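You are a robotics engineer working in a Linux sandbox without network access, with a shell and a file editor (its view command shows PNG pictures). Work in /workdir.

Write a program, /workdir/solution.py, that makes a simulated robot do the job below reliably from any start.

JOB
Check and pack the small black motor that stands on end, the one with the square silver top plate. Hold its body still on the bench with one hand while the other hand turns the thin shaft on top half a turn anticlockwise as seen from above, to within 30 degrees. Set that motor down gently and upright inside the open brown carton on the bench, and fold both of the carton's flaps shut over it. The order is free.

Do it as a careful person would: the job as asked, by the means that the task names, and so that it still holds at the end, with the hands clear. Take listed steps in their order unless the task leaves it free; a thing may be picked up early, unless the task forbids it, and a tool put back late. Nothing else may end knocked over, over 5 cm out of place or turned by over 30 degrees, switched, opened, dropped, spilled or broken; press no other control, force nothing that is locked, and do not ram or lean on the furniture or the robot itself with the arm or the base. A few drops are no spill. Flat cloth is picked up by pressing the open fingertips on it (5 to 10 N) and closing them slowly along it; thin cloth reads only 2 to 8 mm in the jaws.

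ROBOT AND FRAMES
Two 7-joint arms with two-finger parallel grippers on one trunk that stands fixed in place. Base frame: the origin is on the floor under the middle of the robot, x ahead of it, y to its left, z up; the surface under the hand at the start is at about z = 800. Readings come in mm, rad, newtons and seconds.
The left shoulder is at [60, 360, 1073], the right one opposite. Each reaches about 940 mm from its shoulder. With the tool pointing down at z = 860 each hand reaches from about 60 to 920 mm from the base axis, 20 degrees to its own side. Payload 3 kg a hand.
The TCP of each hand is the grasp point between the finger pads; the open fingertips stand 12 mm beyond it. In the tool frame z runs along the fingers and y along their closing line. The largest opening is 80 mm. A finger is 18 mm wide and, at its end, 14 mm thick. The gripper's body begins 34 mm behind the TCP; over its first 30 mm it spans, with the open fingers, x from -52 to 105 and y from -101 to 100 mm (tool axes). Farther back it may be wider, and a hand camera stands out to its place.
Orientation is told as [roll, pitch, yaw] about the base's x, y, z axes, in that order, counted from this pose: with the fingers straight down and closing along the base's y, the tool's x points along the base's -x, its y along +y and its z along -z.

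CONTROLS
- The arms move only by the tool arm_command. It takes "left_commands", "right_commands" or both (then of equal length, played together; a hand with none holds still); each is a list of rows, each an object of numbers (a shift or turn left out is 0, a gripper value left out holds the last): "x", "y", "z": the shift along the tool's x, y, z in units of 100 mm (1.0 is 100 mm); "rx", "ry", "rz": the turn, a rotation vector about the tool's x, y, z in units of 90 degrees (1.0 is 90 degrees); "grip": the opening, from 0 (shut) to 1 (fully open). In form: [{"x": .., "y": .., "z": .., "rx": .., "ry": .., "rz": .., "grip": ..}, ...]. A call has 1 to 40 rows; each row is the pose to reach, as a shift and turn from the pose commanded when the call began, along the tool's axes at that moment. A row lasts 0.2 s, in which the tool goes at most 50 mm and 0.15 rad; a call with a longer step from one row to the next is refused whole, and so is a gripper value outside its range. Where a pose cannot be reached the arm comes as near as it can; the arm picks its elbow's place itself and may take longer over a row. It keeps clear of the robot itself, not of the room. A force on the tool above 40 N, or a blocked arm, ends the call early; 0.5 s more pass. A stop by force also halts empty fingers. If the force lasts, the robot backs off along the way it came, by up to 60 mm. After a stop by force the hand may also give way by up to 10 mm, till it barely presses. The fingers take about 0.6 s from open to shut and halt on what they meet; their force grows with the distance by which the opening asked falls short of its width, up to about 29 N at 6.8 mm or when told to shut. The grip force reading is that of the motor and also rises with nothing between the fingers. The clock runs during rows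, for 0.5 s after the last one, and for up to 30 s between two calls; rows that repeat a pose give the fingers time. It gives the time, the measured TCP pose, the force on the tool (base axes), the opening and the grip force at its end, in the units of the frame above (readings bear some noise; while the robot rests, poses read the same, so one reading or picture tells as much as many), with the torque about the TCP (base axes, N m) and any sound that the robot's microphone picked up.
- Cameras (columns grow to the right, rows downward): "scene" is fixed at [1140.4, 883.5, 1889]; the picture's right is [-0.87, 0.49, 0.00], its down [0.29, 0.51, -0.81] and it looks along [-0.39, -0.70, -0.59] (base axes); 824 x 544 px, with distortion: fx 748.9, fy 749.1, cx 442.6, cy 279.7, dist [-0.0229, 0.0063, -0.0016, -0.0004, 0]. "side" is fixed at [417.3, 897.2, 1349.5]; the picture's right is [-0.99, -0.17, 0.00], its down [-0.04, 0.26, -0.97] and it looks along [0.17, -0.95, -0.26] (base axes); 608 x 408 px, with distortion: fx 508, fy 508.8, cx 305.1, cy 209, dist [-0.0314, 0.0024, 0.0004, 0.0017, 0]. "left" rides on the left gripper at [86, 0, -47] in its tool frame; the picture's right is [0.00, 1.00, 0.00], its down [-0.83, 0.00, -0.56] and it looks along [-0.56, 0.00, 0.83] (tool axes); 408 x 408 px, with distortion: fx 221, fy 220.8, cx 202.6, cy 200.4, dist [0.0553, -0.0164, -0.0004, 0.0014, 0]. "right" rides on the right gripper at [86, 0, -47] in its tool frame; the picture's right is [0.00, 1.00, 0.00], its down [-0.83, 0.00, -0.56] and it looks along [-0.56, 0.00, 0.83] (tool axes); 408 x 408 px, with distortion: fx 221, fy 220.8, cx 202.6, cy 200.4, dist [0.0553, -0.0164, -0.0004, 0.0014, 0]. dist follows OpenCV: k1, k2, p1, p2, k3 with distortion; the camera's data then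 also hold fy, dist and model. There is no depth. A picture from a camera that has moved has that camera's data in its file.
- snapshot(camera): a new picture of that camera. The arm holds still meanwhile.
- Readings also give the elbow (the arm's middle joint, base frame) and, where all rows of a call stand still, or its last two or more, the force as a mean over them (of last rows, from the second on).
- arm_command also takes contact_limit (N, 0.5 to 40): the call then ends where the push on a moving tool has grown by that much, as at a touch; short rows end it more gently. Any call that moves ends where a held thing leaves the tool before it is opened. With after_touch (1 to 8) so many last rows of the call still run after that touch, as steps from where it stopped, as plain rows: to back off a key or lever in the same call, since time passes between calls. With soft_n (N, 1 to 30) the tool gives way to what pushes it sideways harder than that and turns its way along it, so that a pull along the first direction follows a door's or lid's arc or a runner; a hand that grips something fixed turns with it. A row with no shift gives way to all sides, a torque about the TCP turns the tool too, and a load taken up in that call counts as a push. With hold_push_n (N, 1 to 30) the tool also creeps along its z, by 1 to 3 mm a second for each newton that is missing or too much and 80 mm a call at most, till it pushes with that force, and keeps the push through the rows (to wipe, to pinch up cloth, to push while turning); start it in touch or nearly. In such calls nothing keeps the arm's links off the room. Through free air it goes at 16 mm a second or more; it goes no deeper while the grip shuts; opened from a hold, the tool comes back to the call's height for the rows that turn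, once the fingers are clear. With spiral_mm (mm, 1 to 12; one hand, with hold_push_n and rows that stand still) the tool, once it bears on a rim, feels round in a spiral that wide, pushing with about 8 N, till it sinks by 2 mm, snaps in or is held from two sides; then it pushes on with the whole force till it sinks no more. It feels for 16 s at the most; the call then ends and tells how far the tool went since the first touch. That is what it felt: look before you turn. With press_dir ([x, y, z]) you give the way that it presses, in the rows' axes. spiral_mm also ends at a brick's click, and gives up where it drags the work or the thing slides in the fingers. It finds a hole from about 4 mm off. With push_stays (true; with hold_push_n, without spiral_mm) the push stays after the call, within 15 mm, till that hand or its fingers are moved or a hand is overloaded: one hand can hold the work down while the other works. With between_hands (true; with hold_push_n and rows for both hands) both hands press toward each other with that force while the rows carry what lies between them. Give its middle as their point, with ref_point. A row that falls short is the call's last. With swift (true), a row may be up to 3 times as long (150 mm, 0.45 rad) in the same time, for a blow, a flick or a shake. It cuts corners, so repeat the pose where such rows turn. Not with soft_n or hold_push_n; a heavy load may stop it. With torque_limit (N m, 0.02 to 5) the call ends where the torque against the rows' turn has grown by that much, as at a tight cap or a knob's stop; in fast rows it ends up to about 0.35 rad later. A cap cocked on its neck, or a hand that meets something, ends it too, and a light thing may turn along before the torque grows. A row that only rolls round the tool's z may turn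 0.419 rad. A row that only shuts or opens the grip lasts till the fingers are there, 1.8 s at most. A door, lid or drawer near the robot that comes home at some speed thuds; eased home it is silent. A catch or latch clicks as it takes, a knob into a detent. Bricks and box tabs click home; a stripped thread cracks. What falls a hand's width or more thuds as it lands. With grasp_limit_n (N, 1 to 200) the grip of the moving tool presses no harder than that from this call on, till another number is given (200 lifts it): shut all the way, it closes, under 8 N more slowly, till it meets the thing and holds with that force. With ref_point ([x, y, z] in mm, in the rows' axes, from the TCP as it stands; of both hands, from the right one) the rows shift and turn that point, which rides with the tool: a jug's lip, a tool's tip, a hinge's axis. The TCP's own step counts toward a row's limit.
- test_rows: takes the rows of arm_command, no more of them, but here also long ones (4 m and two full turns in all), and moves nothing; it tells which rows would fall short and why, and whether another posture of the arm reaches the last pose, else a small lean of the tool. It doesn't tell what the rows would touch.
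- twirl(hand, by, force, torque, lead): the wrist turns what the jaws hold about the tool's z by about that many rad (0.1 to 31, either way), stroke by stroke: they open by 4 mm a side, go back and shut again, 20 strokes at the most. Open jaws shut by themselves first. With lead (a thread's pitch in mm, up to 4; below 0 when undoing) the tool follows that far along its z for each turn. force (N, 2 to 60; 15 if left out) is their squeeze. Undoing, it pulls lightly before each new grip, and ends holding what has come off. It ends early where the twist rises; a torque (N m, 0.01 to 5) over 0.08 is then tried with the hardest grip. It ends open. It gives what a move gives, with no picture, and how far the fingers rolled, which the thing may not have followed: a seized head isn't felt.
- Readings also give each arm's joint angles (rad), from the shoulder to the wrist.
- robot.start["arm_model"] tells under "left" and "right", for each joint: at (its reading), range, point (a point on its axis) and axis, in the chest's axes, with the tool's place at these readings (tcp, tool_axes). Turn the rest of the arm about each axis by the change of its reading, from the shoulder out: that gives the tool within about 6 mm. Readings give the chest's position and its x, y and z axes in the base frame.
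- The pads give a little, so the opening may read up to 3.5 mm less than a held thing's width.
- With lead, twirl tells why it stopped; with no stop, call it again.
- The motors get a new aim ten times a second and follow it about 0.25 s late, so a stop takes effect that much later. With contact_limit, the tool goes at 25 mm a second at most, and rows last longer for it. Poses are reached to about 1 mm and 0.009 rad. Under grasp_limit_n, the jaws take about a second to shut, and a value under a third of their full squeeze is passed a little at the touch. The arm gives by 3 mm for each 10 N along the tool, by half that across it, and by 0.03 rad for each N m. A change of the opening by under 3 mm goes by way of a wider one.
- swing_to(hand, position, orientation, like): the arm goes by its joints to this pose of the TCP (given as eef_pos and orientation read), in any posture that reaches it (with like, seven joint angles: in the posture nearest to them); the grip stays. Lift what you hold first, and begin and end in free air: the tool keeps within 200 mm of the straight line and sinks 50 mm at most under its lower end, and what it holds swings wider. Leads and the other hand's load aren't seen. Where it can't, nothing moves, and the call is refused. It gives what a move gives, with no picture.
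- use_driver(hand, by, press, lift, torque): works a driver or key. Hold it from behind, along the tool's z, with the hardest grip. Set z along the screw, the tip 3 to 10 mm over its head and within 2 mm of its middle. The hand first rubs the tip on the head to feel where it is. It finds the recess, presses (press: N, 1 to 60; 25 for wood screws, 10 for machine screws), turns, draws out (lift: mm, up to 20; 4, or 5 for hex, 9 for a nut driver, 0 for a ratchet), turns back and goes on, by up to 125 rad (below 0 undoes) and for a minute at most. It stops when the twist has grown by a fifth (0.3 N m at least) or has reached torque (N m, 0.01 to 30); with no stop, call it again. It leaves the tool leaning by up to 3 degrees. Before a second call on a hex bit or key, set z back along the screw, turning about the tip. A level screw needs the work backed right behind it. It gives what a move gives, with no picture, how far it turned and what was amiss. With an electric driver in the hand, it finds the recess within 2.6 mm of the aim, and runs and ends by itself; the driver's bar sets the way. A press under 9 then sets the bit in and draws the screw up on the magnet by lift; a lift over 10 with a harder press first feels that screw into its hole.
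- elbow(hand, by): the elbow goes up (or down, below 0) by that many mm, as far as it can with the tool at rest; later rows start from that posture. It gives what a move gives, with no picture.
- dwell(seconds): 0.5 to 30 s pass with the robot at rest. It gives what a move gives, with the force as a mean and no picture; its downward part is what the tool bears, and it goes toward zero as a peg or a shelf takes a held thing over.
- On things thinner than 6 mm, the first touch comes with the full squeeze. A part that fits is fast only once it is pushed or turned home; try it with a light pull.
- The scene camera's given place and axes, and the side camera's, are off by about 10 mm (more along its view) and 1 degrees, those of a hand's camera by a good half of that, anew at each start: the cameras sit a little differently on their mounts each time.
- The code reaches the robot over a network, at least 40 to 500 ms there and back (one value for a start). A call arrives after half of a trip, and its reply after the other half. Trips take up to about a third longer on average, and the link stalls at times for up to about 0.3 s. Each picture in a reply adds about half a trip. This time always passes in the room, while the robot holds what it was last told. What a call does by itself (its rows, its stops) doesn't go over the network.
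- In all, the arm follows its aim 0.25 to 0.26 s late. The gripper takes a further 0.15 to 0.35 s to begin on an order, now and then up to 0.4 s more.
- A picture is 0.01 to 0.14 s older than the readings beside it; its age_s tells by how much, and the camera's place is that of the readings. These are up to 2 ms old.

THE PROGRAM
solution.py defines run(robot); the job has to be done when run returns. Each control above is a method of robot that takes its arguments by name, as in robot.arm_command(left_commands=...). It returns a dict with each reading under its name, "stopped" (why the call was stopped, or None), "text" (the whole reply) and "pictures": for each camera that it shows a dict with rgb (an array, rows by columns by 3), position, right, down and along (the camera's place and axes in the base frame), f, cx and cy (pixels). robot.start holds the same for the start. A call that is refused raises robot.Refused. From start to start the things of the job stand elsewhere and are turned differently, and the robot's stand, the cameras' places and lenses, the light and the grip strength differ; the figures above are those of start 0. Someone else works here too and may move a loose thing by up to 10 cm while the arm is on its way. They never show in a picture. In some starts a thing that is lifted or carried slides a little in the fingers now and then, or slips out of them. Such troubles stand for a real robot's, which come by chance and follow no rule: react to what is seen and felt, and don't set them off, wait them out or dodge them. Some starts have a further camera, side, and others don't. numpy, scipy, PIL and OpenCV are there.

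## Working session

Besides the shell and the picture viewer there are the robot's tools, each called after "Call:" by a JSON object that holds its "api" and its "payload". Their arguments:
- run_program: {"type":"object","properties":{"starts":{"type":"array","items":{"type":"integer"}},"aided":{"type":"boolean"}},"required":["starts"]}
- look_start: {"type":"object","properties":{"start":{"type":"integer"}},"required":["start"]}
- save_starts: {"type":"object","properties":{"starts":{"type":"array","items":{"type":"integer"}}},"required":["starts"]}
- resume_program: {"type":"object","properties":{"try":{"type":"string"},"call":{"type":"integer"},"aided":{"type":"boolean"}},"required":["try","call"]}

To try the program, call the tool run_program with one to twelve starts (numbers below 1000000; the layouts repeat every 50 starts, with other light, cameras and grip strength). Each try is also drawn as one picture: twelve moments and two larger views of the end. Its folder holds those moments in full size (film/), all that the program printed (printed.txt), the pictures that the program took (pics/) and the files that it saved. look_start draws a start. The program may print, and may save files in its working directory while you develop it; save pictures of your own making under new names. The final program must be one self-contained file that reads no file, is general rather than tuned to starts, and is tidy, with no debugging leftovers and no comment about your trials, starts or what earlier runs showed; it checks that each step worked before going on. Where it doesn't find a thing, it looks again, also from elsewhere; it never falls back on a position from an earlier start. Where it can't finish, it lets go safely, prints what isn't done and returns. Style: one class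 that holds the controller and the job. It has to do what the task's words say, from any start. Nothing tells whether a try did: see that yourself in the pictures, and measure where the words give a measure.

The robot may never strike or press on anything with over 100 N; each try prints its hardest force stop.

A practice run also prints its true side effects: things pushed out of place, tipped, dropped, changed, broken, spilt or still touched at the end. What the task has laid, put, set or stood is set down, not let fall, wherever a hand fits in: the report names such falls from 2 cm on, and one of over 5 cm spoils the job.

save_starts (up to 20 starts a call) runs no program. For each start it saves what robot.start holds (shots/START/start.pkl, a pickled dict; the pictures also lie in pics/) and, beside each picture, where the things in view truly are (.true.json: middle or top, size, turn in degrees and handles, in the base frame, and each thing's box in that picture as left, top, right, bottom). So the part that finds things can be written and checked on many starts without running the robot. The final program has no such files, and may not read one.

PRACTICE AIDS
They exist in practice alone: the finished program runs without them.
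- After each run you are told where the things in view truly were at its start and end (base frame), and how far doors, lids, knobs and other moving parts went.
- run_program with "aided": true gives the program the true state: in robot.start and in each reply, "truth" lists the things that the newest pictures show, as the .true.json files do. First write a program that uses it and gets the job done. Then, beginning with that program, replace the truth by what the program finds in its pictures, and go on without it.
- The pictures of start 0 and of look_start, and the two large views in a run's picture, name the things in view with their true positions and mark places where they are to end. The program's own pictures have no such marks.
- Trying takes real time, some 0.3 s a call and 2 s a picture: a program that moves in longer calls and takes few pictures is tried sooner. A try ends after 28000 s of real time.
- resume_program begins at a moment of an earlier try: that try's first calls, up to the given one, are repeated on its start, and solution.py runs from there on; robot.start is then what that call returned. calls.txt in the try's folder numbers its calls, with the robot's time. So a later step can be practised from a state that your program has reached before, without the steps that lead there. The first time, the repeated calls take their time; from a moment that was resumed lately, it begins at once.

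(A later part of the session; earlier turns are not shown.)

View /workdir/v/a.png

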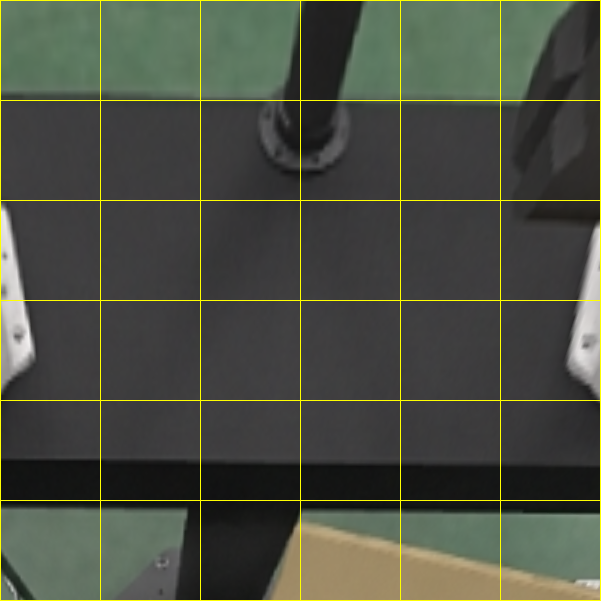

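```bash
cd /workdir; ls; echo; cat base.py; echo ------; cat kin.py; echo -----; cat geo.py; echo -----; cat geo2.py
```

```text
base.py
geo.py
geo2.py
kin.py
mont.py
per.py
per2.py
per3.py
pics
runs
shots
solution.py
start0
summ.py
v

import numpy as np, cv2, time, pickle
from scipy.spatial.transform import Rotation as Rot
R0=np.diag([-1.,1,-1])
def rpy2R(o): return Rot.from_euler('xyz',o).as_matrix()@R0
def R2rpy(R): return Rot.from_matrix(R@R0).as_euler('xyz')
def Rz(a): return Rot.from_euler('z',a,degrees=True).as_matrix()
def Ry(a): return Rot.from_euler('y',a,degrees=True).as_matrix()
def Rx(a): return Rot.from_euler('x',a,degrees=True).as_matrix()
class B:
    def __init__(s,robot):
        s.r=robot; s.last=robot.start; s.truth={}; s.take(robot.start)
    def take(s,rep):
        if 't' in rep: s.last=rep
        for t in rep.get('truth',[]) or []:
            s.truth[t['name']]=t
        return rep
    def pose(s,h): return np.array(s.last[h+'_eef_pos'],float), rpy2R(s.last[h+'_orientation'])
    def rows(s,h,way,step=45,ang=0.13,grip=None):
        p0,Ra=s.pose(h); p,R=p0,Ra; out=[]
        for q,Q in way:
            q=np.array(q,float); Q=R if Q is None else Q
            rv=Rot.from_matrix(R.T@Q).as_rotvec()
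            n=max(1,int(np.ceil(max(np.linalg.norm(q-p)/step,np.linalg.norm(rv)/ang))))
            for i in range(1,n+1):
                pp=p+(q-p)*i/n; RR=R@Rot.from_rotvec(rv*i/n).as_matrix()
                d=Ra.T@(pp-p0)/100; w=Rot.from_matrix(Ra.T@RR).as_rotvec()/(np.pi/2)
                row=dict(x=d[0],y=d[1],z=d[2],rx=w[0],ry=w[1],rz=w[2])
                row={k:float(v) for k,v in row.items()}
                if grip is not None: row['grip']=grip
                out.append(row)
            p,R=q,Q
        return out
    def go(s,h,p,R=None,step=45,ang=0.13,grip=None,**kw):
        return s.path(h,[(p,R)],step,ang,grip,**kw)
    def path(s,h,way,step=45,ang=0.13,grip=None,**kw):
        rows=s.rows(h,way,step,ang,grip)
        rep=s.take(s.r.arm_command(**{h+'_commands':rows},**kw))
        s.show(h,'go'); return rep
    def grip(s,h,g,n=1,**kw):
        rep=s.take(s.r.arm_command(**{h+'_commands':[dict(grip=g)]*n},**kw)); s.show(h,'grip'); return rep
    def swing(s,h,p,R,like=None):
        kw={} if like is None else dict(like=[float(v) for v in like])
        rep=s.take(s.r.swing_to(hand=h,position=[float(v) for v in p],orientation=[float(v) for v in R2rpy(R)],**kw)); s.show(h,'swing'); return rep
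    def snap(s,c):
        return s.take(s.r.snapshot(camera=c))['pictures'][c]
    def show(s,h,tag=''):
        l=s.last
        known=('t:','left_','right_','chest','left joints','right joints')
        ex=[x for x in l['text'].split('\n') if not x.startswith(known)]
        if ex: print('   NOTE',ex)
        print(tag,h,'t',l['t'],'p',l[h+'_eef_pos'],'o',l[h+'_orientation'],'F',l[h+'_contact_force'],'T',l[h+'_wrist_torque'],'gap',l[h+'_finger_gap'],l[h+'_grip_force'],'q',l[h+'_joint angles'],'stop',l['stopped'])
------
import numpy as np, pickle
from base import *
def rotm(a,t):
    K=np.array([[0,-a[2],a[1]],[a[2],0,-a[0]],[-a[1],a[0],0]]); return np.eye(3)+np.sin(t)*K+(1-np.cos(t))*K@K
class Arm:
    def __init__(s,start,h):
        m=start['arm_model'][h]; c=np.array(start['chest position'])
        s.at=np.array(m['at']); s.lim=np.array(m['range']); s.P=np.array(m['point'])+c; s.A=np.array(m['axis']); s.A/=np.linalg.norm(s.A,axis=1)[:,None]
        s.tcp=np.array(m['tcp'])+c; s.R=np.array(m['tool_axes']).T
    def fk(s,q):
        R=np.eye(3); t=np.zeros(3); P=[];A=[]
        for i in range(7):
            P.append(R@s.P[i]+t); A.append(R@s.A[i])
            Q=rotm(s.A[i],q[i]-s.at[i]); t=t+R@(s.P[i]-Q@s.P[i]); R=R@Q
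        return R@s.tcp+t,R@s.R,np.array(P),np.array(A)
    def ik(s,p,R,q0,it=60,pull=0.0,qref=None):
        q=np.array(q0,float)
        for k in range(it):
            t,Q,P,A=s.fk(q)
            e=np.r_[(p-t)/300,Rot.from_matrix(R@Q.T).as_rotvec()]
            if np.abs(e).max()<3e-4 and not pull: return q,True
            J=np.vstack([np.cross(A,t-P).T/300,A.T])
            Jp=J.T@np.linalg.inv(J@J.T+1e-3*np.eye(6))
            d=Jp@e
            d*=min(1,0.4/np.abs(d).max())
            q=np.clip(q+d,s.lim[:,0]+.02,s.lim[:,1]-.02)
        return q,np.abs(e).max()<3e-3
def sideR(psi,al):
    z=np.array([np.cos(np.radians(psi))*np.cos(np.radians(al)),np.sin(np.radians(psi))*np.cos(np.radians(al)),-np.sin(np.radians(al))])
    y=np.cross(z,[0,0,1.]); y/=np.linalg.norm(y); x=np.cross(y,z)
    return np.c_[x,y,z]
if __name__=='__main__':
    st=pickle.load(open('shots/0/start.pkl','rb')); L=Arm(st,'left'); Rr=Arm(st,'right')
    print(L.fk([0.539, 0.71, 0.483, 1.983, -0.077, -0.311, -0.353])[0], Rr.fk([0.126, 0.48, 0.428, 1.672, -0.794, 0.75, 1.194])[0])
    rng=np.random.default_rng(0); np.set_printoptions(precision=2,suppress=True,linewidth=200)
    for psi in (-30,-50,-70):
        R=sideR(psi,10); print('psi',psi,R[:,0])
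        sols=[]
        for k in range(150):
            q,ok=L.ik(np.array([420,-280,855.]),R,rng.uniform(L.lim[:,0],L.lim[:,1]))
            if ok:
                P=L.fk(q)[2]; mar=np.minimum(q-L.lim[:,0],L.lim[:,1]-q).min()
                sols.append((P[3][2],q,P[3],P[4],mar))
        sols.sort(key=lambda x:-x[0]); last=[]
        for z,q,e,w,mar in sols:
            if any(np.abs(q-l).max()<0.35 for l in last) or z<1000: continue
            last.append(q); print(q,'elbow',e.round(),'wrist',w.round(),round(mar,2))
-----
from kin import *
import itertools
UP=np.array([0,0,1.])
def hand_spheres(g):
    s=[(0,k*(g/2+7),3,10) for k in (-1,1)]+[(0,k*(g/2+12),-22,13) for k in (-1,1)]
    s+=[(0,y,-56,23) for y in np.linspace(-81,81,7)]+[(0,y,-85,28) for y in np.linspace(-76,76,5)]
    s+=[(-38,0,-53,22),(88,0,-52,21),(55,0,-75,12),(0,0,-130,48),(0,65,-118,27),(0,0,-190,50),(0,0,-240,52)]
    return np.array(s,float)
def spheres(arm,q,g=80):
    t,R,P,A=arm.fk(q); H=hand_spheres(g)
    W=P[4]; f=A[4]*np.sign(A[4]@(W-P[3])); s=A[5]
    out=[np.r_[P[3]+k*A[3],58] for k in (-55,55)]
    for u,v,r in [(330,0,58),(275,0,58),(220,0,52),(180,50,45),(140,80,42),(100,87,42),(55,92,42),(0,85,55),(0,40,52),(0,0,50)]:
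        out.append(np.r_[W-u*f+v*s,r])
    return np.vstack([np.c_[H[:,:3]@R.T+t,H[:,3]],out])
def carton_dist(pts,C,yaw,back=120,front=80):
    a=np.array([np.cos(np.radians(yaw)),np.sin(np.radians(yaw)),0]); n=np.array([a[1],-a[0],0])
    d=pts-np.r_[C,800]; N=d@n; Aa=d@a; Z=d[:,2]
    def rect(u,v,w,lu,lv): return np.sqrt(np.maximum(np.abs(u)-lu,0)**2+np.maximum(np.abs(v)-lv,0)**2+w**2)
    D=[rect(Aa,Z-100,np.abs(N)-146,210,100)-4,rect(N,Z-100,np.abs(Aa)-206,150,100)-4]
    for sg,th in ((1,back),(-1,front)):
        c,s=np.cos(np.radians(th)),np.sin(np.radians(th)); u=sg*N+150; z=Z-202
        D.append(rect(Aa,u*c+z*s-74,-u*s+z*c,210,74)-2)
    return np.min(D,0)
def follow(arm,q,poses):
    out=[]
    for p,R in poses:
        q,ok=arm.ik(p,R,q,it=25)
        if not ok: return None
        out.append(q)
    return out
if __name__=='__main__':
    st=pickle.load(open('shots/0/start.pkl','rb')); Rr=Arm(st,'right')
    a=np.array([np.cos(np.radians(78)),np.sin(np.radians(78)),0]); n=np.array([a[1],-a[0],0])
    q0=np.array([0.1,-0.3,0.1,2.2,0,1.2,0.2])
    for C in [(820,80),(770,30),(670,130),(720,-20)]:
        res=[]
        for tau,phi,aa,nn in itertools.product((0,12,22),(0,45,90),(-125,-95,-65,0),(-50,-20,20,60)):
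            R=Rz(-12+phi)@Ry(-tau)@R0
            p=np.r_[C,0]+aa*a+nn*n
            q,ok=Rr.ik(np.array([480,-250,1200.]),R,q0)
            qs=follow(Rr,q,[(p*[1,1,0]+[0,0,z],R) for z in (1150,1070,1000,927)]) if ok else None
            if qs is None: continue
            cl=[ (lambda S:(carton_dist(S[:,:3],C,78)-S[:,3]))(spheres(Rr,q)) for q in qs]
            cl=np.array(cl); res.append((round(cl.min()),tau,phi,aa,nn,int(cl.min(0).argmin()),qs[-1].round(2).tolist(),round(qs[0][3],2)))
        res.sort(reverse=True); print(C)
        for r in res[:6]: print('  ',r)
        print('   tau0',[r for r in res if r[1]==0][:1]); print('   tau12',[r for r in res if r[1]==12][:1])
-----
from geo import *
import sys
st=pickle.load(open('shots/0/start.pkl','rb')); Rr=Arm(st,'right')
a=np.array([np.cos(np.radians(78)),np.sin(np.radians(78)),0]); n=np.array([a[1],-a[0],0])
def ev(C,x):
    tau,phi,aa,nn,da,dn,q3=x
    R=Rz(-12+phi)@Ry(-tau)@R0
    p=np.r_[C,0]+aa*a+nn*n
    q0=np.array([0.35-q3*0.7,0.7,q3,1.4,-q3*.7,1.0,np.clip(0.6-np.radians(phi),-3.5,2)])
    qs=follow(Rr,q0,[(p+[0,0,z]+(da*a+dn*n)*(z-927)/223,R) for z in (927,965,1000,1070,1150)])
    if qs is None: return -99,None
    cl=[]
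    for q in qs:
        S=spheres(Rr,q); t=Rr.fk(q)[0]; S=np.vstack([S,np.r_[t-[0,0,5],47],np.r_[t-[0,0,100],40]])
        cl.append(carton_dist(S[:,:3],C,78)-S[:,3])
    cl=np.array(cl)
    return cl.min()-100*max(0,0.75-min(q[3] for q in qs)),(qs[0].round(2),qs[-1].round(2),np.argsort(cl.min(0))[:4])
rng=np.random.default_rng(0)
for C in [(820,80),(770,80)]:
  for phi0 in (0,45,90,180,225,270):
    mu=np.array([10 if phi0<150 else -10,phi0,-90,-10,0,0,0.]); sg=np.array([12,20,40,30,20,20,.5]); best=(-99,)
    for g in range(12):
        X=mu+sg*rng.standard_normal((50,7)); X[:,0]=X[:,0].clip(-30,30); r=[ev(C,x) for x in X]; f=np.array([k[0] for k in r]); o=np.argsort(-f)[:10]
        if f[o[0]]>best[0]: best=(round(f[o[0]],1),X[o[0]].round(1).tolist(),r[o[0]][1])
        mu=X[o].mean(0); sg=0.6*sg+0.5*X[o].std(0)
    print(C,phi0,best,flush=True)
```

```bash
cd /workdir; cat per.py; echo ------; cat per2.py; echo -----; cat per3.py; echo -----; cat solution.py; echo ----; cat mont.py; cat summ.py
```

```text
import numpy as np, cv2, pickle, glob
from scipy.spatial.transform import Rotation as Rot
from scipy.optimize import least_squares
HOLE=25.0
def spin(deg):
    c,s=np.cos(np.radians(deg)),np.sin(np.radians(deg)); return np.array([[c,-s,0],[s,c,0],[0,0,1]])
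def project(pic,pts,mount):
    axes=np.array([pic['right'],pic['down'],pic['along']])
    c=((pts-pic['position'])@axes.T-mount[:3])@Rot.from_rotvec(mount[3:]).as_matrix()
    z=np.maximum(c[...,2],1.0); x,y=np.clip(c[...,0]/z,-1.4,1.4),np.clip(c[...,1]/z,-1.4,1.4)
    k1,k2,p1,p2,k3=pic.get('dist',np.zeros(5)); r=x*x+y*y; g=1+r*(k1+r*(k2+r*k3))
    u=x*g+2*p1*x*y+p2*(r+2*x*x); v=y*g+p1*(r+2*y*y)+2*p2*x*y
    return np.stack([pic['f']*u+pic['cx'],pic.get('fy',pic['f'])*v+pic['cy']],-1)
def sample(img,uv,border=0):
    uv=uv.astype(np.float32); return cv2.remap(img,uv[...,0],uv[...,1],cv2.INTER_LINEAR,borderMode=cv2.BORDER_CONSTANT,borderValue=border)
def grid(c,half,step):
    s=np.arange(-half,half+step/2,step); x,y=np.meshgrid(s,s,indexing='ij'); return np.stack([x,y,0*x],-1)+c
CORN=np.array([[1,1,0],[-1,1,0],[-1,-1,0],[1,-1,0.]])
def pattern(yaw,step,half=44):
    g=np.abs(grid(np.zeros(3),half,step)@spin(yaw))
    plate=np.clip((33-g[...,:2].max(-1))/step+.5,0,1)
    hole=np.clip((3-np.hypot(g[...,0]-HOLE,g[...,1]-HOLE))/step+.5,0,1)
    return cv2.GaussianBlur((plate-hole).astype(np.float32),(0,0),0.7)
def find_plate(pic,mount,c,half):
    silver=pic['rgb'].min(2).astype(np.float32); step=2.0
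    G=grid(np.array(c,float),half+44,step); top=sample(silver,project(pic,G,mount))
    yaws=np.arange(0,90,5); S=np.array([cv2.matchTemplate(top,pattern(y,step),cv2.TM_CCOEFF_NORMED) for y in yaws])
    k,i,j=np.unravel_index(S.argmax(),S.shape); c=G[i+22,j+22]; yaw=yaws[k]; score=S.max()
    M=S.max(0).copy(); M[max(0,i-25):i+25,max(0,j-25):j+25]=0
    holes=c+HOLE*CORN@spin(yaw).T; dep=[]
    for n in range(4):
        for rad in (5,3.5,3.5):
            g=grid(holes[n],10,0.5); p=sample(silver,project(pic,g,mount))
            d=cv2.morphologyEx(p,cv2.MORPH_BLACKHAT,cv2.getStructuringElement(cv2.MORPH_ELLIPSE,(19,19)))
            d*=np.linalg.norm(g-holes[n],axis=-1)<rad+1.5
            w=np.maximum(d-0.4*d.max(),0)+1e-9; holes[n]=(g*w[...,None]).sum((0,1))/w.sum()
        dep.append(d.max()/p.max())
    return holes,project(pic,holes,mount),score,M.max(),min(dep)
def plate_of(holes):
    c=holes.mean(0); z=((holes-c)[:,0]+1j*(holes-c)[:,1])/(CORN[:,0]+1j*CORN[:,1]); return c,np.degrees(np.angle(z.mean())),abs(z.mean()),np.abs(z-z.mean()).max()*1.414
def calibrate(obs,plate,freehole=False):
    def res(x):
        h=x[6:9]+(x[10] if freehole else HOLE)*CORN@spin(x[9]).T
        out=[]
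        for pic,uv in obs:
            P=project(pic,h,x[:6]*[1,1,1,.01,.01,.01])
            out.append(min((P-np.roll(uv,k,0) for k in range(4)),key=lambda e:np.abs(e).sum()).ravel()/0.3)
        return np.r_[np.concatenate(out),x[:3]/[5,5,10],x[3:6]/1.0,(x[8]-925)/5,x[10]-25]
    r=least_squares(res,np.r_[np.zeros(6),plate,25]); return r.x,r.fun[:-8].reshape(-1,4,2)*.3,np.sqrt(np.diag(np.linalg.inv(r.jac.T@r.jac)))
if __name__=='__main__':
    np.set_printoptions(precision=2,suppress=True,linewidth=200)
    for D in sorted(glob.glob('runs/009*')+glob.glob('runs/010*')):
        V=pickle.load(open(D+'/views.pkl','rb')); T=V[0]['truth']['black motor']; obs=[]; print(D,T['centre'],T['yaw']%90)
        for k in (0,2,3,4):
            h,uv,sc,s2,dep=find_plate(V[k]['pic'],np.zeros(6),[450,-250,925],300); c,yaw,size,err=plate_of(h)
            print('   ',np.r_[c[:2]-T['centre'][:2],yaw,size,err,sc,s2,dep]); obs.append((V[k]['pic'],uv))
        x,r,sd=calibrate(obs,np.r_[c,yaw],True); print('  fit',x[:6],'plate',x[6:8]-T['centre'][:2],x[8:],'rms',np.sqrt((r**2).mean((1,2))),'sd',sd[6:9])
------
from per import *
from scipy.optimize import minimize
import time
def usable(pic):
    v,u=np.indices(pic['rgb'].shape[:2]); x,y=(u-pic['cx'])/pic['f'],(v-pic['cy'])/pic['f']
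    return ~((y>0.24)&(np.abs(x)>0.26)|(y>0.75))
def brown(pic):
    r,g,b=cv2.GaussianBlur(pic['rgb'].astype(np.float32),(0,0),0.8).transpose(2,0,1)
    m=(r>g)&(g-b>0.1*g+2)&(r-b>0.24*r+3)
    m=cv2.morphologyEx(m.astype(np.uint8),cv2.MORPH_OPEN,np.ones((3,3),np.uint8))
    return cv2.morphologyEx(m,cv2.MORPH_CLOSE,np.ones((5,5),np.uint8))
def green(pic):
    r,g,b=cv2.GaussianBlur(pic['rgb'].astype(np.float32),(0,0),1.0).transpose(2,0,1)
    return ((g-r>0.12*g+2)&(g-b>0.05*g+1)).astype(np.uint8)
def faces(x,bench=800):
    out=[]
    for s in (-1,1):
        th=np.radians(x[3] if s<0 else x[4]); tip=(s*(150-148*np.cos(th)),202+148*np.sin(th))
        out.append([(s*150,-210,202),(s*150,210,202),(tip[0],210,tip[1]),(tip[0],-210,tip[1])])
        out.append([(s*150,-210,202),(s*150,210,202),(s*150,210,0),(s*150,-210,0)])
        out.append([(-150,s*210,200),(150,s*210,200),(150,s*210,0),(-150,s*210,0)])
    out.append([(-150,-210,200),(150,-210,200),(150,210,200),(-150,210,200)])
    F=np.array(out,float); t=np.linspace(0,1,4,endpoint=False)[:,None]
    F=(F[:,:,None]*(1-t)+np.roll(F,-1,1)[:,:,None]*t).reshape(len(F),-1,3)
    return F@spin(x[2]).T+[x[0],x[1],bench]
def silhouette(pic,mount,F):
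    m=np.zeros(pic['rgb'].shape[:2],np.uint8)
    for poly in np.round(project(pic,F,mount)*16).astype(np.int32): cv2.fillPoly(m,[poly],1,shift=4)
    return m
def weights(pic,cap):
    m=brown(pic); d=cv2.distanceTransform(1-m,cv2.DIST_L2,3)-cv2.distanceTransform(m,cv2.DIST_L2,3)
    return (np.clip(d-0.5,-cap,cap)*usable(pic)).astype(np.float32)
def fit(pics,mount,x0=None):
    def solve(pics,cap,x,step,n):
        W=[weights(p,cap) for p in pics]
        def cost(x):
            F=faces(x); return sum(cv2.mean(w,silhouette(p,mount,F))[0]*0+float(np.vdot(w,silhouette(p,mount,F).astype(np.float32))) for p,w in zip(pics,W))
        return minimize(cost,x,method='Nelder-Mead',options=dict(initial_simplex=np.vstack([x,x+np.diag(step)]),maxfev=n,xatol=.2,fatol=1e9))
    if x0 is None:
        G=grid(np.array([750,0,1000.]),500,10); seen=np.zeros(G.shape[:2]); hit=seen.copy()
        for p in pics[:2]:
            uv=project(p,G,mount); hit+=sample(brown(p),uv)
        c=G[hit>0].mean(0)
        x0=min((solve(pics[:2],8,np.array([c[0],c[1],yaw,100,100.]),[40,40,15,20,20],150) for yaw in (-45,0,45)),key=lambda r:r.fun).x
    x=solve(pics,6,x0,[15,15,4,10,10],250).x
    x=solve(pics,3,x,[4,4,1,3,3],200).x
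    F=faces(x); S=[silhouette(p,mount,F)*usable(p) for p in pics]
    return x,sum((s*brown(p)).sum() for s,p in zip(S,pics))/sum(s.sum() for s in S)
if __name__=='__main__':
    from mont import mont
    np.set_printoptions(precision=2,suppress=True,linewidth=200); ims=[]
    for D in sorted(glob.glob('runs/009*')+glob.glob('runs/010*')):
        V=pickle.load(open(D+'/views.pkl','rb')); T=V[0]['truth']; obs=[]
        for k in (0,2,3,4):
            h,uv,*_=find_plate(V[k]['pic'],np.zeros(6),[450,-250,925],300); c,yaw,size,err=plate_of(h); obs.append((V[k]['pic'],uv))
        mount=calibrate(obs,np.r_[c,yaw])[0][:6]*[1,1,1,.01,.01,.01]
        pics=[v['pic'] for v in V]; C=T['open carton'].get('top') or T['open carton']['centre']; tr=np.r_[C[:2],-12,120,80]
        t=time.time(); x,q=fit(pics,mount); t=time.time()-t; x2,q2=fit(pics[:2],mount)
        print(D,x-tr,round(q,3),round(t,1),x2-tr)
        G=grid(np.array([480,-150,800.]),400,2); free=np.zeros(G.shape[:2],np.uint8); gray=[]
        for p in pics:
            uv=project(p,G,mount); free+=sample(green(p)*usable(p).astype(np.uint8),uv)
        top=sample(pics[0]['rgb'],project(pics[0],G,mount))[...,::-1]
        im=np.dstack([np.minimum(free,3)*80]*3)
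        for (cx,cy) in [(441,-470),(623,-288),(630,-396),(441,154),(442,-574)]:
            cx+=C[0]-770; cy+=C[1]-30; f=lambda x,y:(int((y+550)/2),int((x-80)/2)); cv2.rectangle(im,f(cx-87,cy-48),f(cx+87,cy+48),(0,0,255),1)
        ims+=[top,im]
    mont(ims,'v/a.png',4,0.9)
-----
import per2
from per2 import *
from kin import Arm, Rz, Ry, R0
np.set_printoptions(precision=3,suppress=True,linewidth=200)
def mk(d):
    L,fl,hw,hl,hz,hn=d
    def faces(x,bench=800):
        out=[]
        for s in (-1,1):
            th=np.radians(x[3] if s<0 else x[4]); tip=(s*(hn-L*np.cos(th)),hz+L*np.sin(th))
            out.append([(s*hn,-fl,hz),(s*hn,fl,hz),(tip[0],fl,tip[1]),(tip[0],-fl,tip[1])])
            out.append([(s*hw,-hl,hz),(s*hw,hl,hz),(s*hw,hl,0),(s*hw,-hl,0)])
            out.append([(-hw,s*hl,200),(hw,s*hl,200),(hw,s*hl,0),(-hw,s*hl,0)])
        out.append([(-hw,-hl,200),(hw,-hl,200),(hw,hl,200),(-hw,hl,200)])
        F=np.array(out,float); t=np.linspace(0,1,4,endpoint=False)[:,None]
        F=(F[:,:,None]*(1-t)+np.roll(F,-1,1)[:,:,None]*t).reshape(len(F),-1,3)
        return F@spin(x[2]).T+[x[0],x[1],bench]
    return faces
data=[]
for D in sorted(glob.glob('runs/009*')+glob.glob('runs/010*')):
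    V=pickle.load(open(D+'/views.pkl','rb')); T=V[0]['truth']; obs=[]
    for k in (0,2,3,4):
        h,uv,*_=find_plate(V[k]['pic'],np.zeros(6),[450,-250,925],300); c,yaw,size,err=plate_of(h); obs.append((V[k]['pic'],uv))
    x,r,sd=calibrate(obs,np.r_[c,yaw]); mount=x[:6]*[1,1,1,.01,.01,.01]
    pics=[v['pic'] for v in V]; C=T['open carton'].get('top') or T['open carton']['centre']
    data.append((pics,mount,np.r_[C[:2],-12,120.1,80],[weights(p,3) for p in pics])); print(D,x[8].round(1),end='; ')
def cost(d):
    f=mk(d); return sum(float(np.vdot(w,silhouette(p,m,f(tr)).astype(np.float32))) for pics,m,tr,W in data for p,w in zip(pics,W))
x=np.array([148,210,150,210,202,150.]); r=minimize(cost,x,method='Nelder-Mead',options=dict(initial_simplex=np.vstack([x,x+np.eye(6)*3]),maxfev=300)); print('\n',r.x)
for d in (r.x,[150,210,150,210,202,150]):
    per2.faces=mk(d)
    for pics,m,tr,W in data: print((fit(pics,m)[0]-tr).round(1),end=' ')
    print()
# pole foot
pics,m,_,_=data[0]; G=grid(np.array([0,0,740.]),300,1); im=sample(pics[2]['rgb'],project(pics[2],G,m))[...,::-1].copy()
for k in range(0,601,100): cv2.line(im,(k,0),(k,600),(0,255,255),1); cv2.line(im,(0,k),(600,k),(0,255,255),1)
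cv2.imwrite('v/a.png',im)
# posture prediction
A=Arm(pickle.load(open('shots/4/start.pkl','rb')),'right')
q=np.array([0.239, -0.351, 0.066, 2.121, 0.026, 1.375, -2.847]); p=np.array([487,-221,1195.])
for y in np.linspace(180,0,25):
    q,ok=A.ik(p,Rz(y)@R0,q)
    if y in (90,0): print(q)
print('real [0.002, -0.368, 0.264, 2.126, 0.096, 1.37, -1.34] [-0.255, -0.403, 0.475, 2.121, 0.183, 1.386, 0.157]')
q=np.array([0.237, -0.918, 0.101, 2.372, -0.106, 1.121, -2.8])
for t in np.linspace(0,1,20): q,ok=A.ik(np.array([400,-250,1330.])*(1-t)+t*np.array([690,-40,1370.]),Rz(180+20*t)@Ry(34)@R0,q)
print(q,'real [0.342, 0.213, 0.176, 1.241, -0.143, 1.101, -2.962]')
-----
import numpy as np, cv2, time, pickle
from scipy.spatial.transform import Rotation as Rot
R0=np.diag([-1.,1,-1])
def rpy2R(o): return Rot.from_euler('xyz',o).as_matrix()@R0
def R2rpy(R): return Rot.from_matrix(R@R0).as_euler('xyz')
def Rz(a): return Rot.from_euler('z',a,degrees=True).as_matrix()
def Ry(a): return Rot.from_euler('y',a,degrees=True).as_matrix()
def Rx(a): return Rot.from_euler('x',a,degrees=True).as_matrix()
class B:
    def __init__(s,robot):
        s.r=robot; s.last=robot.start; s.truth={}; s.take(robot.start)
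    def take(s,rep):
        if 't' in rep: s.last=rep
        for t in rep.get('truth',[]) or []:
            s.truth[t['name']]=t
        return rep
    def pose(s,h): return np.array(s.last[h+'_eef_pos'],float), rpy2R(s.last[h+'_orientation'])
    def rows(s,h,way,step=45,ang=0.13,grip=None):
        p0,Ra=s.pose(h); p,R=p0,Ra; out=[]
        for q,Q in way:
            q=np.array(q,float); Q=R if Q is None else Q
            rv=Rot.from_matrix(R.T@Q).as_rotvec()
            n=max(1,int(np.ceil(max(np.linalg.norm(q-p)/step,np.linalg.norm(rv)/ang))))
            for i in range(1,n+1):
                pp=p+(q-p)*i/n; RR=R@Rot.from_rotvec(rv*i/n).as_matrix()
                d=Ra.T@(pp-p0)/100; w=Rot.from_matrix(Ra.T@RR).as_rotvec()/(np.pi/2)
                row=dict(x=d[0],y=d[1],z=d[2],rx=w[0],ry=w[1],rz=w[2])
                row={k:float(v) for k,v in row.items()}
                if grip is not None: row['grip']=grip
                out.append(row)
            p,R=q,Q
        return out
    def go(s,h,p,R=None,step=45,ang=0.13,grip=None,**kw):
        return s.path(h,[(p,R)],step,ang,grip,**kw)
    def path(s,h,way,step=45,ang=0.13,grip=None,**kw):
        rows=s.rows(h,way,step,ang,grip)
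        rep=s.take(s.r.arm_command(**{h+'_commands':rows},**kw))
        s.show(h,'go'); return rep
    def grip(s,h,g,n=1,**kw):
        rep=s.take(s.r.arm_command(**{h+'_commands':[dict(grip=g)]*n},**kw)); s.show(h,'grip'); return rep
    def swing(s,h,p,R,like=None):
        kw={} if like is None else dict(like=[float(v) for v in like])
        rep=s.take(s.r.swing_to(hand=h,position=[float(v) for v in p],orientation=[float(v) for v in R2rpy(R)],**kw)); s.show(h,'swing'); return rep
    def snap(s,c):
        return s.take(s.r.snapshot(camera=c))['pictures'][c]
    def show(s,h,tag=''):
        l=s.last
        known=('t:','left_','right_','chest','left joints','right joints')
        ex=[x for x in l['text'].split('\n') if not x.startswith(known)]
        if ex: print('   NOTE',ex)
        if 0: print(tag,h,'t',l['t'],'p',l[h+'_eef_pos'],'o',l[h+'_orientation'],'F',l[h+'_contact_force'],'T',l[h+'_wrist_torque'],'gap',l[h+'_finger_gap'],l[h+'_grip_force'],'q',l[h+'_joint angles'],'stop',l['stopped'])
def rotm(a,t):
    K=np.array([[0,-a[2],a[1]],[a[2],0,-a[0]],[-a[1],a[0],0]]); return np.eye(3)+np.sin(t)*K+(1-np.cos(t))*K@K
class Arm:
    def __init__(s,start,h):
        m=start['arm_model'][h]; c=np.array(start['chest position'])
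        s.at=np.array(m['at']); s.lim=np.array(m['range']); s.P=np.array(m['point'])+c; s.A=np.array(m['axis']); s.A/=np.linalg.norm(s.A,axis=1)[:,None]
        s.tcp=np.array(m['tcp'])+c; s.R=np.array(m['tool_axes']).T
    def fk(s,q):
        R=np.eye(3); t=np.zeros(3); P=[];A=[]
        for i in range(7):
            P.append(R@s.P[i]+t); A.append(R@s.A[i])
            Q=rotm(s.A[i],q[i]-s.at[i]); t=t+R@(s.P[i]-Q@s.P[i]); R=R@Q
        return R@s.tcp+t,R@s.R,np.array(P),np.array(A)
    def ik(s,p,R,q0,it=60,pull=0.0,qref=None):
        q=np.array(q0,float)
        for k in range(it):
            t,Q,P,A=s.fk(q)
            e=np.r_[(p-t)/300,Rot.from_matrix(R@Q.T).as_rotvec()]
            if np.abs(e).max()<3e-4 and not pull: return q,True
            J=np.vstack([np.cross(A,t-P).T/300,A.T])
            Jp=J.T@np.linalg.inv(J@J.T+1e-3*np.eye(6))
            d=Jp@e
            d*=min(1,0.4/np.abs(d).max())
            q=np.clip(q+d,s.lim[:,0]+.02,s.lim[:,1]-.02)
        return q,np.abs(e).max()<3e-3
def sideR(psi,al):
    z=np.array([np.cos(np.radians(psi))*np.cos(np.radians(al)),np.sin(np.radians(psi))*np.cos(np.radians(al)),-np.sin(np.radians(al))])
    y=np.cross(z,[0,0,1.]); y/=np.linalg.norm(y); x=np.cross(y,z)
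    return np.c_[x,y,z]
def run(robot):
    b=B(robot); A=Arm(robot.start,'right'); views=[]
    b.go('left',[330,450,1330],R0)
    def shot():
        b.take(robot.dwell(seconds=0.5))
        pic=b.snap('right'); views.append(dict(pic=pic,pose=b.pose('right'),truth=dict(b.truth)))
    R=Rz(180)@Ry(34)@R0
    p=np.array([400,-250,1330.])
    q,ok=A.ik(p,R,[0.2,-0.6,0,2.0,0,1.0,-2.9])
    b.swing('right',p,R,q); shot()
    b.go('right',[690,-40,1370],Rz(0)@R); shot()
    m=np.array(b.truth['black motor']['centre'])
    for yaw in (180,90,0):
        b.go('right',[m[0],m[1],1195],Rz(yaw)@R0); shot()
    pickle.dump(views,open('views.pkl','wb'))
----
import sys, cv2, numpy as np
def mont(files,out,cols=3,scale=1.0,crop=None,labels=None):
    ims=[]
    for i,f in enumerate(files):
        im=cv2.imread(f) if isinstance(f,str) else f
        if crop: im=im[crop[1]:crop[3],crop[0]:crop[2]]
        im=cv2.resize(im,None,fx=scale,fy=scale,interpolation=cv2.INTER_CUBIC if scale>1 else cv2.INTER_AREA)
        if labels: cv2.putText(im,str(labels[i]),(4,16),0,0.55,(0,255,255),2)
        ims.append(im)
    h=max(i.shape[0] for i in ims); w=max(i.shape[1] for i in ims)
    rows=(len(ims)+cols-1)//cols
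    M=np.zeros((rows*h,cols*w,3),np.uint8)
    for k,im in enumerate(ims):
        M[k//cols*h:k//cols*h+im.shape[0],k%cols*w:k%cols*w+im.shape[1]]=im
    cv2.imwrite(out,M)
import pickle, json, glob, os
for s in range(40):
    d=pickle.load(open(f'shots/{s}/start.pkl','rb'))
    th={}
    for f in glob.glob(f'shots/{s}/pics/*.true.json'):
        for t in json.load(open(f))['things']: th[t['name']]=t
    m=th.get('black motor',{}); sh=th.get('black motor shaft',{}); c=th.get('open carton',{}); b=th.get('open carton back flap',{}); f=th.get('open carton front flap',{})
    print(s,'side' if 'side' in d['pictures'] else '----','M',m.get('centre'),m.get('size'),m.get('yaw'),'sh',sh.get('centre',[0,0,0])[2],sh.get('now'),'C',c.get('top'),c.get('size'),c.get('yaw'),'B',b.get('pivot'),b.get('now'),'F',f.get('pivot'),f.get('now'),[ (k,v.get('centre')) for k,v in th.items() if 'black' not in k and 'carton' not in k], d['left_eef_pos'],d['right_eef_pos'],d['chest position'])
```

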